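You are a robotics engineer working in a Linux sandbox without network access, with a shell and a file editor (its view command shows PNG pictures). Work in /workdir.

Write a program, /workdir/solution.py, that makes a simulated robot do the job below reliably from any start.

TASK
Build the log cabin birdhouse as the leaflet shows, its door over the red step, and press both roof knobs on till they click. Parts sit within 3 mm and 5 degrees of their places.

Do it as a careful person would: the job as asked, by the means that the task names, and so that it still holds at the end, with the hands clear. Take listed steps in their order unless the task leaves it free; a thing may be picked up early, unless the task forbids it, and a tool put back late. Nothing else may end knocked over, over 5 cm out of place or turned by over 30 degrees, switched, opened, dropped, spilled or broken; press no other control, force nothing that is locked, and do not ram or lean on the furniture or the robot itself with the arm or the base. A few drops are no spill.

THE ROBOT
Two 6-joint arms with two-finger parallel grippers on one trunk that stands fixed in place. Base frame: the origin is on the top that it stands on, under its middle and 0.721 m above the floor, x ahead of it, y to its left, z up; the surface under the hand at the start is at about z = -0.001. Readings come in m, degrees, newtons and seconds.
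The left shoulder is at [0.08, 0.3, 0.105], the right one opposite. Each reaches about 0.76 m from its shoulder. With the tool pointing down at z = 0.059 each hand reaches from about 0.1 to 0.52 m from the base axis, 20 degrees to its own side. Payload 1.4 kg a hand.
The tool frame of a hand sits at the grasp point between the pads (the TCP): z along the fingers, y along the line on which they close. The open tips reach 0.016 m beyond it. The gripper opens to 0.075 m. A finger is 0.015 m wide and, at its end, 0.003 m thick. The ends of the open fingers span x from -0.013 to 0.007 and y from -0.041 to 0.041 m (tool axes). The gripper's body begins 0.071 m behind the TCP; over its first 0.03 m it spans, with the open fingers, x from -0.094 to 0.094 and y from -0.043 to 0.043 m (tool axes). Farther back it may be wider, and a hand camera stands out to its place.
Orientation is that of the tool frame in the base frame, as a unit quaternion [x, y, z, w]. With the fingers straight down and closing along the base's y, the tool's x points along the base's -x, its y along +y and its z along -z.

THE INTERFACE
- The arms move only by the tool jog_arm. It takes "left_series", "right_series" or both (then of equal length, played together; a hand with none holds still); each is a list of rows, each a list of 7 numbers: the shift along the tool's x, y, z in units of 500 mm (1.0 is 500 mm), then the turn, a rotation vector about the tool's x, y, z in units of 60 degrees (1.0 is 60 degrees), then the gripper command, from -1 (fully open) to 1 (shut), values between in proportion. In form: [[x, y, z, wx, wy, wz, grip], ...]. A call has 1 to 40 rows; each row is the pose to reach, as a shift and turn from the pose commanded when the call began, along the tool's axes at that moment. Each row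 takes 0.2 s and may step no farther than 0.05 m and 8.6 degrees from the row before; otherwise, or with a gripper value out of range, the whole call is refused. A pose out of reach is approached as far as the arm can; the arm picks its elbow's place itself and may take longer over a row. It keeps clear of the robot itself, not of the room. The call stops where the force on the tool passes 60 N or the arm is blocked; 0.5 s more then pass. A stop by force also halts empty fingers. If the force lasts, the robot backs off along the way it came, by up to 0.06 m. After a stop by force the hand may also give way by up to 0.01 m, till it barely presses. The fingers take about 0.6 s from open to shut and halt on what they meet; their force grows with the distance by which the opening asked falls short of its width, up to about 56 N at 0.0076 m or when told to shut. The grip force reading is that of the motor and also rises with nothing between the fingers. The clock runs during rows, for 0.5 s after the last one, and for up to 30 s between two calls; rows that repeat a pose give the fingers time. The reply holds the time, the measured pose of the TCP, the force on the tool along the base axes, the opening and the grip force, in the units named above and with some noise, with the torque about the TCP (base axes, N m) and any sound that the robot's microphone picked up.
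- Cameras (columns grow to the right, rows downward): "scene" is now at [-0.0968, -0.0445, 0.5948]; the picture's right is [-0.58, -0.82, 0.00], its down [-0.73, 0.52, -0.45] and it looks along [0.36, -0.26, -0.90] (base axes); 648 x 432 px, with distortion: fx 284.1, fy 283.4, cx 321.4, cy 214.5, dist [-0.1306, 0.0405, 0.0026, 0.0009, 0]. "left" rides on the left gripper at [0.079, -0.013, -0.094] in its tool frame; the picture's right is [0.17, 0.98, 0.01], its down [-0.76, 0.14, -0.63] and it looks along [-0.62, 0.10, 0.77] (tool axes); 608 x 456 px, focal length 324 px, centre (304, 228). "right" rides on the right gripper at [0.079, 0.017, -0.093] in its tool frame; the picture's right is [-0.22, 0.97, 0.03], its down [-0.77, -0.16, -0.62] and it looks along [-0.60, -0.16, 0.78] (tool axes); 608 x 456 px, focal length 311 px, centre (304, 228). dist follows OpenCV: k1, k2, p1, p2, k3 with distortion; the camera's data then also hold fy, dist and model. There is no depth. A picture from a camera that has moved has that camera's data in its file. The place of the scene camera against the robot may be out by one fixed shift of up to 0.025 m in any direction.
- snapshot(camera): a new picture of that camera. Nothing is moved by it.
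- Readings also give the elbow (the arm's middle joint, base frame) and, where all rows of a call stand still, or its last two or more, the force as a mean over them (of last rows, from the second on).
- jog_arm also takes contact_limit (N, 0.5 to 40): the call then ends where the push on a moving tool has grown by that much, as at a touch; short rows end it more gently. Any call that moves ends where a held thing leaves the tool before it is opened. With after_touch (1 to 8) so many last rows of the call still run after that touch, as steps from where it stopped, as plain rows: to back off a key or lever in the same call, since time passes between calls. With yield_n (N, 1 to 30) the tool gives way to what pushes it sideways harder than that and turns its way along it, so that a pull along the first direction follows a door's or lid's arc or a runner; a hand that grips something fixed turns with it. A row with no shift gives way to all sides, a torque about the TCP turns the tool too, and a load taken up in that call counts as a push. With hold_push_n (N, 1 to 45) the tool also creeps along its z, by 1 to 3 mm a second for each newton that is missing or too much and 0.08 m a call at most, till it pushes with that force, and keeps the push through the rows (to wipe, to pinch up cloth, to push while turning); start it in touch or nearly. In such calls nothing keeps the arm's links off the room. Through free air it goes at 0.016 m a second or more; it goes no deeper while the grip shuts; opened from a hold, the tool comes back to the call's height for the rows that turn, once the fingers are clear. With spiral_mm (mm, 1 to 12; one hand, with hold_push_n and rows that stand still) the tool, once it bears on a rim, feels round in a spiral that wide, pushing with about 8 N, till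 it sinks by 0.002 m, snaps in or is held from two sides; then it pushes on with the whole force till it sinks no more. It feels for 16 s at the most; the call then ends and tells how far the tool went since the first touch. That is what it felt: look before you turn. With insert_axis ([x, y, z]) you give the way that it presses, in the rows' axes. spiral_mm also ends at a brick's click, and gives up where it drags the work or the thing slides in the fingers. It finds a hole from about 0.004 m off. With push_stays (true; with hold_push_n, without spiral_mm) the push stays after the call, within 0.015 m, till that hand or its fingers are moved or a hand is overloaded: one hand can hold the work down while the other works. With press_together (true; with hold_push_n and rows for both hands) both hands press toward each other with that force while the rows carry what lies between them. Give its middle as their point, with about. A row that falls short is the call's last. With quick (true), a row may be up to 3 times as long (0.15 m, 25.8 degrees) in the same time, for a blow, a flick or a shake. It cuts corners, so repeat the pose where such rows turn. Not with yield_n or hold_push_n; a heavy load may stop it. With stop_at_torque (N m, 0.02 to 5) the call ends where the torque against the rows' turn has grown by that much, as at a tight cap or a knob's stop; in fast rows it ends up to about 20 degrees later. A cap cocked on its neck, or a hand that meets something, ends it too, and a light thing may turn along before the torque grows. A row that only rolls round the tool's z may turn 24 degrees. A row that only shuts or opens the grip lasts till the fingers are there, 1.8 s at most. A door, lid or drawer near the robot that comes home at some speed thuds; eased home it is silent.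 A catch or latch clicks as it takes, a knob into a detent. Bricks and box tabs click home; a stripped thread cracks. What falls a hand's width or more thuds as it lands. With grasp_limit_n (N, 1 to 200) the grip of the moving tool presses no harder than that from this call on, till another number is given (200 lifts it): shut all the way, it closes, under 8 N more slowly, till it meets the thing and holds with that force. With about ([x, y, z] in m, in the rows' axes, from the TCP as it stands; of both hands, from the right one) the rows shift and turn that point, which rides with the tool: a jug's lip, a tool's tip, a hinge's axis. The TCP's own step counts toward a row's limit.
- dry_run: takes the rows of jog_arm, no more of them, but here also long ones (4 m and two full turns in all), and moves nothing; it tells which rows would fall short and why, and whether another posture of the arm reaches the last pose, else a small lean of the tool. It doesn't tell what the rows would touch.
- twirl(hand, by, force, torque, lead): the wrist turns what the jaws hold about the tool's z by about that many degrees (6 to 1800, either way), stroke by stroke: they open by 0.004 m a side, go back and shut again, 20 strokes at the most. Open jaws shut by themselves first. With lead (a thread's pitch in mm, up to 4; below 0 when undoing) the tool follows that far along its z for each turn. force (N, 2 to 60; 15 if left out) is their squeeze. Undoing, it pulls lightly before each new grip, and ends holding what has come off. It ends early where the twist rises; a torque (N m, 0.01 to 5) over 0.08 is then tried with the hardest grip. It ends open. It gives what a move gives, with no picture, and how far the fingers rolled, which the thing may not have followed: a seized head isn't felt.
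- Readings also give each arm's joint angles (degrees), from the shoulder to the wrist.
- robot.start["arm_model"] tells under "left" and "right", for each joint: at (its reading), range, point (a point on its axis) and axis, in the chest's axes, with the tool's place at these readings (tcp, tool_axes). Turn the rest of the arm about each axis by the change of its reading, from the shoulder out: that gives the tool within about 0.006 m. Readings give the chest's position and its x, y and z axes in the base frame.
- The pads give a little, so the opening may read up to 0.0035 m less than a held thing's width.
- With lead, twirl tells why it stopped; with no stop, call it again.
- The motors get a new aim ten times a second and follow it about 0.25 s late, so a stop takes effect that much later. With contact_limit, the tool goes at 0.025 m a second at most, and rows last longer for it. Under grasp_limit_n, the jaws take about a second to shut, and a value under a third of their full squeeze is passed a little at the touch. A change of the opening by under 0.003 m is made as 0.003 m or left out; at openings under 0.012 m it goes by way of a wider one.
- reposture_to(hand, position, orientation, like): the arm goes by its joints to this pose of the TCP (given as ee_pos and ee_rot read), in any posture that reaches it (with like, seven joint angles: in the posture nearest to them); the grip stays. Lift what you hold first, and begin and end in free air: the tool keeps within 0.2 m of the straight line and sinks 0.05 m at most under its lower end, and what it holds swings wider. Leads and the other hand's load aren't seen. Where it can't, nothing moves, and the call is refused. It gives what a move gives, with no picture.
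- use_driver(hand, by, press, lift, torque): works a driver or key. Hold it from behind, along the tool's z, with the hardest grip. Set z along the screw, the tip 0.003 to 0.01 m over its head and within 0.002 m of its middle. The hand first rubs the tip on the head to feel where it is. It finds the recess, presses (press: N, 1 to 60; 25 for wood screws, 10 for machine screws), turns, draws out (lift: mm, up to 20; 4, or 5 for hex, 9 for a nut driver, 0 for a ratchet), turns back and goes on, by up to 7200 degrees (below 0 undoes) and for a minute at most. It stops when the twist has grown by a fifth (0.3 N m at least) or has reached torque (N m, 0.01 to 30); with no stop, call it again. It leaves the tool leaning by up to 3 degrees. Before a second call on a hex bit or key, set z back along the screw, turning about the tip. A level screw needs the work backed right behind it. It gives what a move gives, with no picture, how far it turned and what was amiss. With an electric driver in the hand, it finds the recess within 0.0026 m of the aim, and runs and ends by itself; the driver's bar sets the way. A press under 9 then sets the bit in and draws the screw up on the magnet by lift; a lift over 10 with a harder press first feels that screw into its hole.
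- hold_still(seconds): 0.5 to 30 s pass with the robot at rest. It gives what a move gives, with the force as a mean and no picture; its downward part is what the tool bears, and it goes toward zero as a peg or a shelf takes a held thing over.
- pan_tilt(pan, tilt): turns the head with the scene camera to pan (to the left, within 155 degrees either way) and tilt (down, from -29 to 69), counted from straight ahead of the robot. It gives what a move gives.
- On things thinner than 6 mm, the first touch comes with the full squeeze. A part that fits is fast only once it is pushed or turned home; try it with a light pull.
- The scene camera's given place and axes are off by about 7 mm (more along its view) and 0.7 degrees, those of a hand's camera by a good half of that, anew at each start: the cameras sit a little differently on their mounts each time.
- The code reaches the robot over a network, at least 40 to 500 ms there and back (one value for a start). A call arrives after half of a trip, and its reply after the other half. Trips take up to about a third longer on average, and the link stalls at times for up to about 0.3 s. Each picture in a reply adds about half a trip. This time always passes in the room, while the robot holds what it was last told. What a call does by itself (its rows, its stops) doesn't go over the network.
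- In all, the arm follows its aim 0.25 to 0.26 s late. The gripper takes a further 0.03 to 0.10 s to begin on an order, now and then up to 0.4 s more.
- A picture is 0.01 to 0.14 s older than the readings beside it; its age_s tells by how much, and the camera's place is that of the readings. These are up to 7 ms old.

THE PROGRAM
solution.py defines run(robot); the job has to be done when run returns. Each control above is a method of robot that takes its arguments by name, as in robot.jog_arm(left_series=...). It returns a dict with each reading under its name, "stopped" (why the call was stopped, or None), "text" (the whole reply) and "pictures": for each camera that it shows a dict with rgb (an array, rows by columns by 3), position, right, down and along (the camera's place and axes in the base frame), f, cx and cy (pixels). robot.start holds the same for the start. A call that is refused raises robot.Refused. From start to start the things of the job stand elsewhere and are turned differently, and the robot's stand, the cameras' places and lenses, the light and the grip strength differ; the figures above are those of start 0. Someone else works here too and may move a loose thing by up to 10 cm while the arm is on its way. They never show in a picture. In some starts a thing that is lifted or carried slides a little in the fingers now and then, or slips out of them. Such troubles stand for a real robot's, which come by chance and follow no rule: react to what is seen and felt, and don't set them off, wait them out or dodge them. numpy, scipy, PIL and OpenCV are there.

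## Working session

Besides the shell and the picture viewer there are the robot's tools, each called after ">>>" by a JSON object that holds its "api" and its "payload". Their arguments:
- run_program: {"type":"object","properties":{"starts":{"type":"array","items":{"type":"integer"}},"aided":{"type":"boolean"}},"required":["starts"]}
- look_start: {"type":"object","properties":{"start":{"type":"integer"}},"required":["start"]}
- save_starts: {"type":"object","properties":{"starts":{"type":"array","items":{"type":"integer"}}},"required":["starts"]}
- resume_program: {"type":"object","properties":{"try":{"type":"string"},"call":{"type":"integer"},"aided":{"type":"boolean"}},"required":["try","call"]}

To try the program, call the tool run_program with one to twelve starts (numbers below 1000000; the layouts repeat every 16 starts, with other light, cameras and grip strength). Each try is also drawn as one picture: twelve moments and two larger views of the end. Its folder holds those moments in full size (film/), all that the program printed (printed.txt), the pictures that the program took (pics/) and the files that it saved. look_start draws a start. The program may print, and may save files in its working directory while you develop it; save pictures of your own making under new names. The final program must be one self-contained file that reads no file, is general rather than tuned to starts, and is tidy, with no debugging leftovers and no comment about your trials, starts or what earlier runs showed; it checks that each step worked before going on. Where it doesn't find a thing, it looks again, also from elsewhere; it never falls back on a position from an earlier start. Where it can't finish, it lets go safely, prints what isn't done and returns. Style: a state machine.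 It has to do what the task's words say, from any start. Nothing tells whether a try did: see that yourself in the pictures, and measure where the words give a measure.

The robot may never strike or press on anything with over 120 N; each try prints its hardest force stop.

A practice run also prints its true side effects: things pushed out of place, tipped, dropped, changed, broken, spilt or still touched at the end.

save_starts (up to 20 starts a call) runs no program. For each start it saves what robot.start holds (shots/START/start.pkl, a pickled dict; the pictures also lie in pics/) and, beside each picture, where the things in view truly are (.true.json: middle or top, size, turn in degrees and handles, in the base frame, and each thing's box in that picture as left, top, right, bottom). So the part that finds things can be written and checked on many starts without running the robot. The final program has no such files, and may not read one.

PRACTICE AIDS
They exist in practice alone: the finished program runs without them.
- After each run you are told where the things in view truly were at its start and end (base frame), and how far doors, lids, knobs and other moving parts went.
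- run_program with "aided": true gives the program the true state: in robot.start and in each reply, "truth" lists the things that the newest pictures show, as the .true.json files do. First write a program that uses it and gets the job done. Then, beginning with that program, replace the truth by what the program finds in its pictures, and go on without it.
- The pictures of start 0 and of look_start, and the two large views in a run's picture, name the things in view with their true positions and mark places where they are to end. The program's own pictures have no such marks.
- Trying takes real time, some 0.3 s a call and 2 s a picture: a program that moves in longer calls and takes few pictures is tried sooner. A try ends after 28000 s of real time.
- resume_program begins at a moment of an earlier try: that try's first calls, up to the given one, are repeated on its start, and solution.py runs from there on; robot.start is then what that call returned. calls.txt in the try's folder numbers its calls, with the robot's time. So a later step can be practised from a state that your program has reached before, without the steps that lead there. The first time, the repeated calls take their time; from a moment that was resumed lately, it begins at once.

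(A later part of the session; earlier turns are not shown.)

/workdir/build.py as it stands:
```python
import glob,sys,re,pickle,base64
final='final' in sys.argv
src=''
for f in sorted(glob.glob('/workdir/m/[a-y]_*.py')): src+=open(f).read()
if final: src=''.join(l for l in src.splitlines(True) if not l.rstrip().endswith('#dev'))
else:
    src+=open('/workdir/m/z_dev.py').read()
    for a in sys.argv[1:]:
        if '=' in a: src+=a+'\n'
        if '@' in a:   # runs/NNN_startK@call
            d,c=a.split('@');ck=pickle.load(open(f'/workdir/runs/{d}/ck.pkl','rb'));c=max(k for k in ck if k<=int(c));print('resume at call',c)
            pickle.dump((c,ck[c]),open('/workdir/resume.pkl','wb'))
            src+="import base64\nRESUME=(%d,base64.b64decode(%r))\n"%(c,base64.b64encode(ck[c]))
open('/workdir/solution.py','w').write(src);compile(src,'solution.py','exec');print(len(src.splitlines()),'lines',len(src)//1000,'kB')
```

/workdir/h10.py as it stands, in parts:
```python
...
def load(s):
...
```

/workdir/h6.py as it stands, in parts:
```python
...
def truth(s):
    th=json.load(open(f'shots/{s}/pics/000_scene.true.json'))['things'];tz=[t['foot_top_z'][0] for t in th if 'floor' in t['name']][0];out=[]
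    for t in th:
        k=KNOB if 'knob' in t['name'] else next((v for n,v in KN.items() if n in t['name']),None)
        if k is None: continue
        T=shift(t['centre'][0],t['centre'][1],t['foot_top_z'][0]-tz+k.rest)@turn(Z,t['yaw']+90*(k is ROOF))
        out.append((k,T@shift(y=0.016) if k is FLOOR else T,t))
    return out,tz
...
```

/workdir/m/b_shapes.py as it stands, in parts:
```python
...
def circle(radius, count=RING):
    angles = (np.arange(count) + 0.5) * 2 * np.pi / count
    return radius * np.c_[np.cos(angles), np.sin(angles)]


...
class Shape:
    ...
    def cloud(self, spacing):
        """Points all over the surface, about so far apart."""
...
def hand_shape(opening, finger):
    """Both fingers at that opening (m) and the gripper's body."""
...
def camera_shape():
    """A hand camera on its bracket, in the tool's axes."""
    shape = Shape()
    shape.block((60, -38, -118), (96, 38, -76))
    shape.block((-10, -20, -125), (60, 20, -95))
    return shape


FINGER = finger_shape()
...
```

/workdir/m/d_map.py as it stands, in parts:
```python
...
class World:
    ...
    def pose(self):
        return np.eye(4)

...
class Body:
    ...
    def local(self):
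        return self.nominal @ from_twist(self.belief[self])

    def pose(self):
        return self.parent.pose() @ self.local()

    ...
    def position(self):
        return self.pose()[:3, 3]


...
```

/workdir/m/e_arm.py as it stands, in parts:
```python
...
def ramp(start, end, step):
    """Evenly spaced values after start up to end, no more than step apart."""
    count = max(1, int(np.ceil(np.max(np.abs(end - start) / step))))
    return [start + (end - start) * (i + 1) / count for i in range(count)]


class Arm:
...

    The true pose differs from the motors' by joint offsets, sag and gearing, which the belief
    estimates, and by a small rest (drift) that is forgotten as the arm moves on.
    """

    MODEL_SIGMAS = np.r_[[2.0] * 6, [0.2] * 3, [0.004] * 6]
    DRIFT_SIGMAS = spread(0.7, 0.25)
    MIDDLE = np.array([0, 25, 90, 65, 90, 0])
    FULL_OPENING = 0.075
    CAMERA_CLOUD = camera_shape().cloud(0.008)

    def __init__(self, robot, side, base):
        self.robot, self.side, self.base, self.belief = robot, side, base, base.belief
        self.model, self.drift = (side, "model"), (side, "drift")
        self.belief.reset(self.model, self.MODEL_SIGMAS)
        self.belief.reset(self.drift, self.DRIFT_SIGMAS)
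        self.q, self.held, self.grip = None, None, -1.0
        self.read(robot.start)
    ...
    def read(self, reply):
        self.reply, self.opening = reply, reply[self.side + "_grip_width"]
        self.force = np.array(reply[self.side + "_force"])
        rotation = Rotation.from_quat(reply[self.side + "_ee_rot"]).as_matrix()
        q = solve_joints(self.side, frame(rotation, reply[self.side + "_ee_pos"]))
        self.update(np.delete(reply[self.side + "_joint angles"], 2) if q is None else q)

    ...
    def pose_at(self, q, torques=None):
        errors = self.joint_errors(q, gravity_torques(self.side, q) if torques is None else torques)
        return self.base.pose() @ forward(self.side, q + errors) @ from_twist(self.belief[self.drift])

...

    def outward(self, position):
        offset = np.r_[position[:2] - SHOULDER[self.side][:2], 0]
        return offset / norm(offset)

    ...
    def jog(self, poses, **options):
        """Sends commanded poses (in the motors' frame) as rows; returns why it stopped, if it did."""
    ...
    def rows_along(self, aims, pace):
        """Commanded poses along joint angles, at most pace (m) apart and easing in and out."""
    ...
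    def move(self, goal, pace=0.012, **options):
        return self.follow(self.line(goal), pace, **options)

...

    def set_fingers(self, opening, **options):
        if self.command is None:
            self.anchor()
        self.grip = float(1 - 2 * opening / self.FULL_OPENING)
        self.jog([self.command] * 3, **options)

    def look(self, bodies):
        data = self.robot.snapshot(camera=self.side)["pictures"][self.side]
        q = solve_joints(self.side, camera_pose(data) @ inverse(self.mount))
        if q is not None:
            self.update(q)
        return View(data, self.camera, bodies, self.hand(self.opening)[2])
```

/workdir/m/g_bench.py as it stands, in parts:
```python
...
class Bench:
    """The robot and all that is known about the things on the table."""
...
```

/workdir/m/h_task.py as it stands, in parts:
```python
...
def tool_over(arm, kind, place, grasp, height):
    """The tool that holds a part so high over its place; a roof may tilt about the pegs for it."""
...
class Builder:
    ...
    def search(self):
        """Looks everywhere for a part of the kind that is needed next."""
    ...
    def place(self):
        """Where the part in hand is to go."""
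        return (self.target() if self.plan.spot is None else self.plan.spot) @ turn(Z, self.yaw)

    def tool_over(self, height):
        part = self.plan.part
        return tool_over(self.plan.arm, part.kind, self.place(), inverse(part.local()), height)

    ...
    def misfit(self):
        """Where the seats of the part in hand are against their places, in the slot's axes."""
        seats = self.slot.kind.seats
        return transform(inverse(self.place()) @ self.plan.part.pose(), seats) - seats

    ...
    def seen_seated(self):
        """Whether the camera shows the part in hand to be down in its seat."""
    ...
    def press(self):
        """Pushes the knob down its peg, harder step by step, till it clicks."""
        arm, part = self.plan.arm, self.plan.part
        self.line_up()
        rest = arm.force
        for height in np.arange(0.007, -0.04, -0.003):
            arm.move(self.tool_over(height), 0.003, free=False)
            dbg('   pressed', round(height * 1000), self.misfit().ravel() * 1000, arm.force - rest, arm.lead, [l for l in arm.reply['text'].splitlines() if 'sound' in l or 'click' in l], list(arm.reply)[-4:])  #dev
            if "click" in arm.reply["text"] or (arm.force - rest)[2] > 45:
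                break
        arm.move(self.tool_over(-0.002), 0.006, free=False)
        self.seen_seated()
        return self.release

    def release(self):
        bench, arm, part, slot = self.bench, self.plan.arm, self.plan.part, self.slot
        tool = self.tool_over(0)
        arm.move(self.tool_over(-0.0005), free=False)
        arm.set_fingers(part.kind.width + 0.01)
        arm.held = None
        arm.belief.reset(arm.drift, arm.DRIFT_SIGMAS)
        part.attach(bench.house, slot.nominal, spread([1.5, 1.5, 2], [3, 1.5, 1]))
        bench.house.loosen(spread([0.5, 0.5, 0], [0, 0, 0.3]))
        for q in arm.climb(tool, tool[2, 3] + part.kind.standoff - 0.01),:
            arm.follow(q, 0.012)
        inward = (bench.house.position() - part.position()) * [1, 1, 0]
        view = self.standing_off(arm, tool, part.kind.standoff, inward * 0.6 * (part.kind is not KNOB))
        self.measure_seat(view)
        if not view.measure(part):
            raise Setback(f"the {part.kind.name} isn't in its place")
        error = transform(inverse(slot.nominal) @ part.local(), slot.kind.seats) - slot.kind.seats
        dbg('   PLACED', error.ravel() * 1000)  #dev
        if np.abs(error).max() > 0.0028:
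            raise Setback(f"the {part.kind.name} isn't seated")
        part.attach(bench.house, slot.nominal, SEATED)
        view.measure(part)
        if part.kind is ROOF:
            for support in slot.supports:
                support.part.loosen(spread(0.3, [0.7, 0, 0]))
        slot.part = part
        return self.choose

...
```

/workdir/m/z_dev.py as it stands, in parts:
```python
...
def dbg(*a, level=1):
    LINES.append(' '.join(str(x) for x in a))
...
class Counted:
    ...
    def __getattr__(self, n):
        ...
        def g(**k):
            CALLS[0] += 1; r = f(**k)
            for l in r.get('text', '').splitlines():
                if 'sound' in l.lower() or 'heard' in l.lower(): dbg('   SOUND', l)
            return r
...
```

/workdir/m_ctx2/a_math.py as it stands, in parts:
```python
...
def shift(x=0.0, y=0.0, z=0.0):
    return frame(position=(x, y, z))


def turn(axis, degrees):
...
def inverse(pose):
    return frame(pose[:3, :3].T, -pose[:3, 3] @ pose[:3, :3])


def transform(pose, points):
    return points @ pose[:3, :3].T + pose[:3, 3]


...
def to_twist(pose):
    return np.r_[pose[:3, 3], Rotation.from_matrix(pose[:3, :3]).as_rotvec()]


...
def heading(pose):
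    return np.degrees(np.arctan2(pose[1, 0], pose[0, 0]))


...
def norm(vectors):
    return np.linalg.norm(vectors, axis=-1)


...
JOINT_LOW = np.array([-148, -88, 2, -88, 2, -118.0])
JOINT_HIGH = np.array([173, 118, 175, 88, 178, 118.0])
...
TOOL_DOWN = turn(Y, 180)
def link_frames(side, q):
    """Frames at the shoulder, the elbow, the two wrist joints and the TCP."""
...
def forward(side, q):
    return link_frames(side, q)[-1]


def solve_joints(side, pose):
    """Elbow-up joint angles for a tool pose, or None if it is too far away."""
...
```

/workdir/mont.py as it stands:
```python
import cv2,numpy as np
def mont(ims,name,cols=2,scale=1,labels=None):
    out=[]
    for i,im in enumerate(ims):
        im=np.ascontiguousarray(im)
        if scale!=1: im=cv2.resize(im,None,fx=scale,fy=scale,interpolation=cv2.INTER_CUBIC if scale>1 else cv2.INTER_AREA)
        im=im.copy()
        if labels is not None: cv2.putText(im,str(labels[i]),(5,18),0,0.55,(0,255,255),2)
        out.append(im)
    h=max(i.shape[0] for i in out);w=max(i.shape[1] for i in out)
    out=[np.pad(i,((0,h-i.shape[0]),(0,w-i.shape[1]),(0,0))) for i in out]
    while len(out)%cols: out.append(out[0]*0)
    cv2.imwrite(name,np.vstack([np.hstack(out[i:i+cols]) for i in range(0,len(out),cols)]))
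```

```bash
cd /workdir && python - <<'E'
import re
s=open('m/e_arm.py').read()
s=s.replace('''    FULL_OPENING = 0.075
''','''    STIFFNESS = np.array([80, 80, 80, 10, 10, 10])
    FULL_OPENING = 0.075
''')
s=s.replace('''    def outward(self, position):''','''    def bearing(self, q, point, force):
        """The aim with which the joints, standing at q, push a point of the tool straight down."""
        heights = np.array([transform(self.pose_at(q + step), point)[2] for step in 0.01 * np.eye(7, 6)])
        levers = (heights[6] - heights[:6]) / np.radians(0.01)
        return q + np.degrees(force * levers / self.STIFFNESS)

    def outward(self, position):''')
s=s.replace('''    def set_fingers(self''','''    def push(self, point, force):
        """Bears straight down with a point of the tool; returns whether a click was heard."""
        aim = np.clip(self.bearing(self.q, point, force), JOINT_LOW + 0.2, JOINT_HIGH - 0.2)
        rows = self.rows_along([aim], 0.004)
        self.jog(rows + rows[-1:] * 2)
        self.lead = np.zeros(6)
        return "click" in self.reply["text"]

    def set_fingers(self''')
open('m/e_arm.py','w').write(s)
s=open('m/h_task.py').read()
a=s.index('        rest = arm.force\n');b=s.index('    def release(self)')
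s=s[:a]+'''        for height in (0.006, 0.001, -0.002):
            arm.move(self.tool_over(height), 0.003, free=False)
            dbg('   lowered', round(height * 1000), self.misfit().ravel() * 1000, arm.force)  #dev
        point = transform(part.local(), np.array([0, 0, 0.008]))
        for force in range(5, 56, 5):
            q0 = arm.q  #dev
            clicked = arm.push(point, force)
            dbg('   pushed', force, clicked, (self.plan.part.position() - self.place()[:3, 3]) * 1000, arm.force, arm.reply['right_ft_torque'], 'q', arm.q, 'aim', arm.bearing(q0, point, force) - q0)  #dev
            if force % 10 == 0: self.bench.look(arm)  #dev
            if clicked:
                break
        for less in ramp(force, 2, 12):
            arm.push(point, less)
            dbg('   eased', less, (self.plan.part.position() - self.place()[:3, 3]) * 1000, arm.force)  #dev
        self.seen_seated()
        return self.release

'''+s[b:]
open('m/h_task.py','w').write(s)
s=open('m/z_dev.py').read()
s=s.replace("""                if 'sound' in l.lower() or 'heard' in l.lower(): dbg('   SOUND', l)""","""                if n != 'snapshot' and not l.startswith(('t:', 'left_', 'right_', 'chest', 'head pan', 'right joints', 'left joints')): dbg('   SAID', l[:300], [k for k in r if 'sound' in k or 'hear' in k])""")
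open('m/z_dev.py','w').write(s)
E
python build.py 011_start0@454
```

```text
resume at call 454
1993 lines 468 kB
```

>>> {"api": "resume_program", "payload": {"try": "011_start0", "call": 454}}

```text
start 0: the program ran to its end; ended at 973 s after 83 calls; force stops 0; side effects: none; picture: runs/013_start0/film.png
truly, at the start (base frame, m): birdhouse floor middle [0.267, -0.264, 0.012], turned 87.0 degrees; long log middle [0.204, -0.695, 0.014], turned 171.0 degrees; long log middle [0.213, -0.651, 0.014], turned -2.0 degrees; short log middle [0.364, -0.127, 0.014], turned -9.0 degrees; short log middle [0.377, -0.072, 0.014], turned -2.0 degrees; long log middle [0.222, -0.61, 0.014], turned -6.0 degrees; long log middle [0.216, -0.547, 0.014], turned -9.0 degrees; short log middle [0.377, -0.031, 0.014], turned -7.0 degrees; short log middle [0.381, 0.031, 0.014], turned -9.0 degrees; long log middle [0.235, -0.505, 0.014], turned 176.0 degrees; long log middle [0.217, -0.459, 0.014], turned -11.0 degrees; short log middle [0.399, 0.067, 0.014], turned 167.0 degrees; short log middle [0.396, 0.114, 0.014], turned -7.0 degrees; door gable middle [0.261, -0.028, 0.053], turned -98.0 degrees; plain gable middle [0.185, -0.024, 0.053], turned -102.0 degrees; birdhouse roof middle [0.036, -0.574, 0.044], turned -99.0 degrees
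truly, at the end (base frame, m): birdhouse floor middle [0.267, -0.264, 0.012], turned 87.0 degrees; long log middle [0.204, -0.261, 0.064], turned 87.0 degrees; short log middle [0.254, -0.204, 0.034], turned -3.0 degrees; short log middle [0.248, -0.32, 0.034], turned -3.0 degrees; long log middle [0.205, -0.26, 0.044], turned 87.0 degrees; short log middle [0.247, -0.321, 0.054], turned -3.0 degrees; short log middle [0.253, -0.205, 0.054], turned -3.0 degrees; long log middle [0.206, -0.26, 0.025], turned -93.0 degrees; short log middle [0.246, -0.321, 0.074], turned -3.0 degrees; short log middle [0.252, -0.205, 0.074], turned -3.0 degrees; plain gable middle [0.207, -0.261, 0.127], turned -93.0 degrees; birdhouse roof middle [0.252, -0.263, 0.124], turned -92.0 degrees; roof knob middle [0.297, -0.266, 0.173], turned -143.0 degrees; roof knob middle [0.206, -0.261, 0.174], turned -52.0 degrees; roof tray middle [0.135, -0.566, 0.005], turned 87.0 degrees
placed 17 pictures 18 real 938 cpu 8 sim 972.4
```

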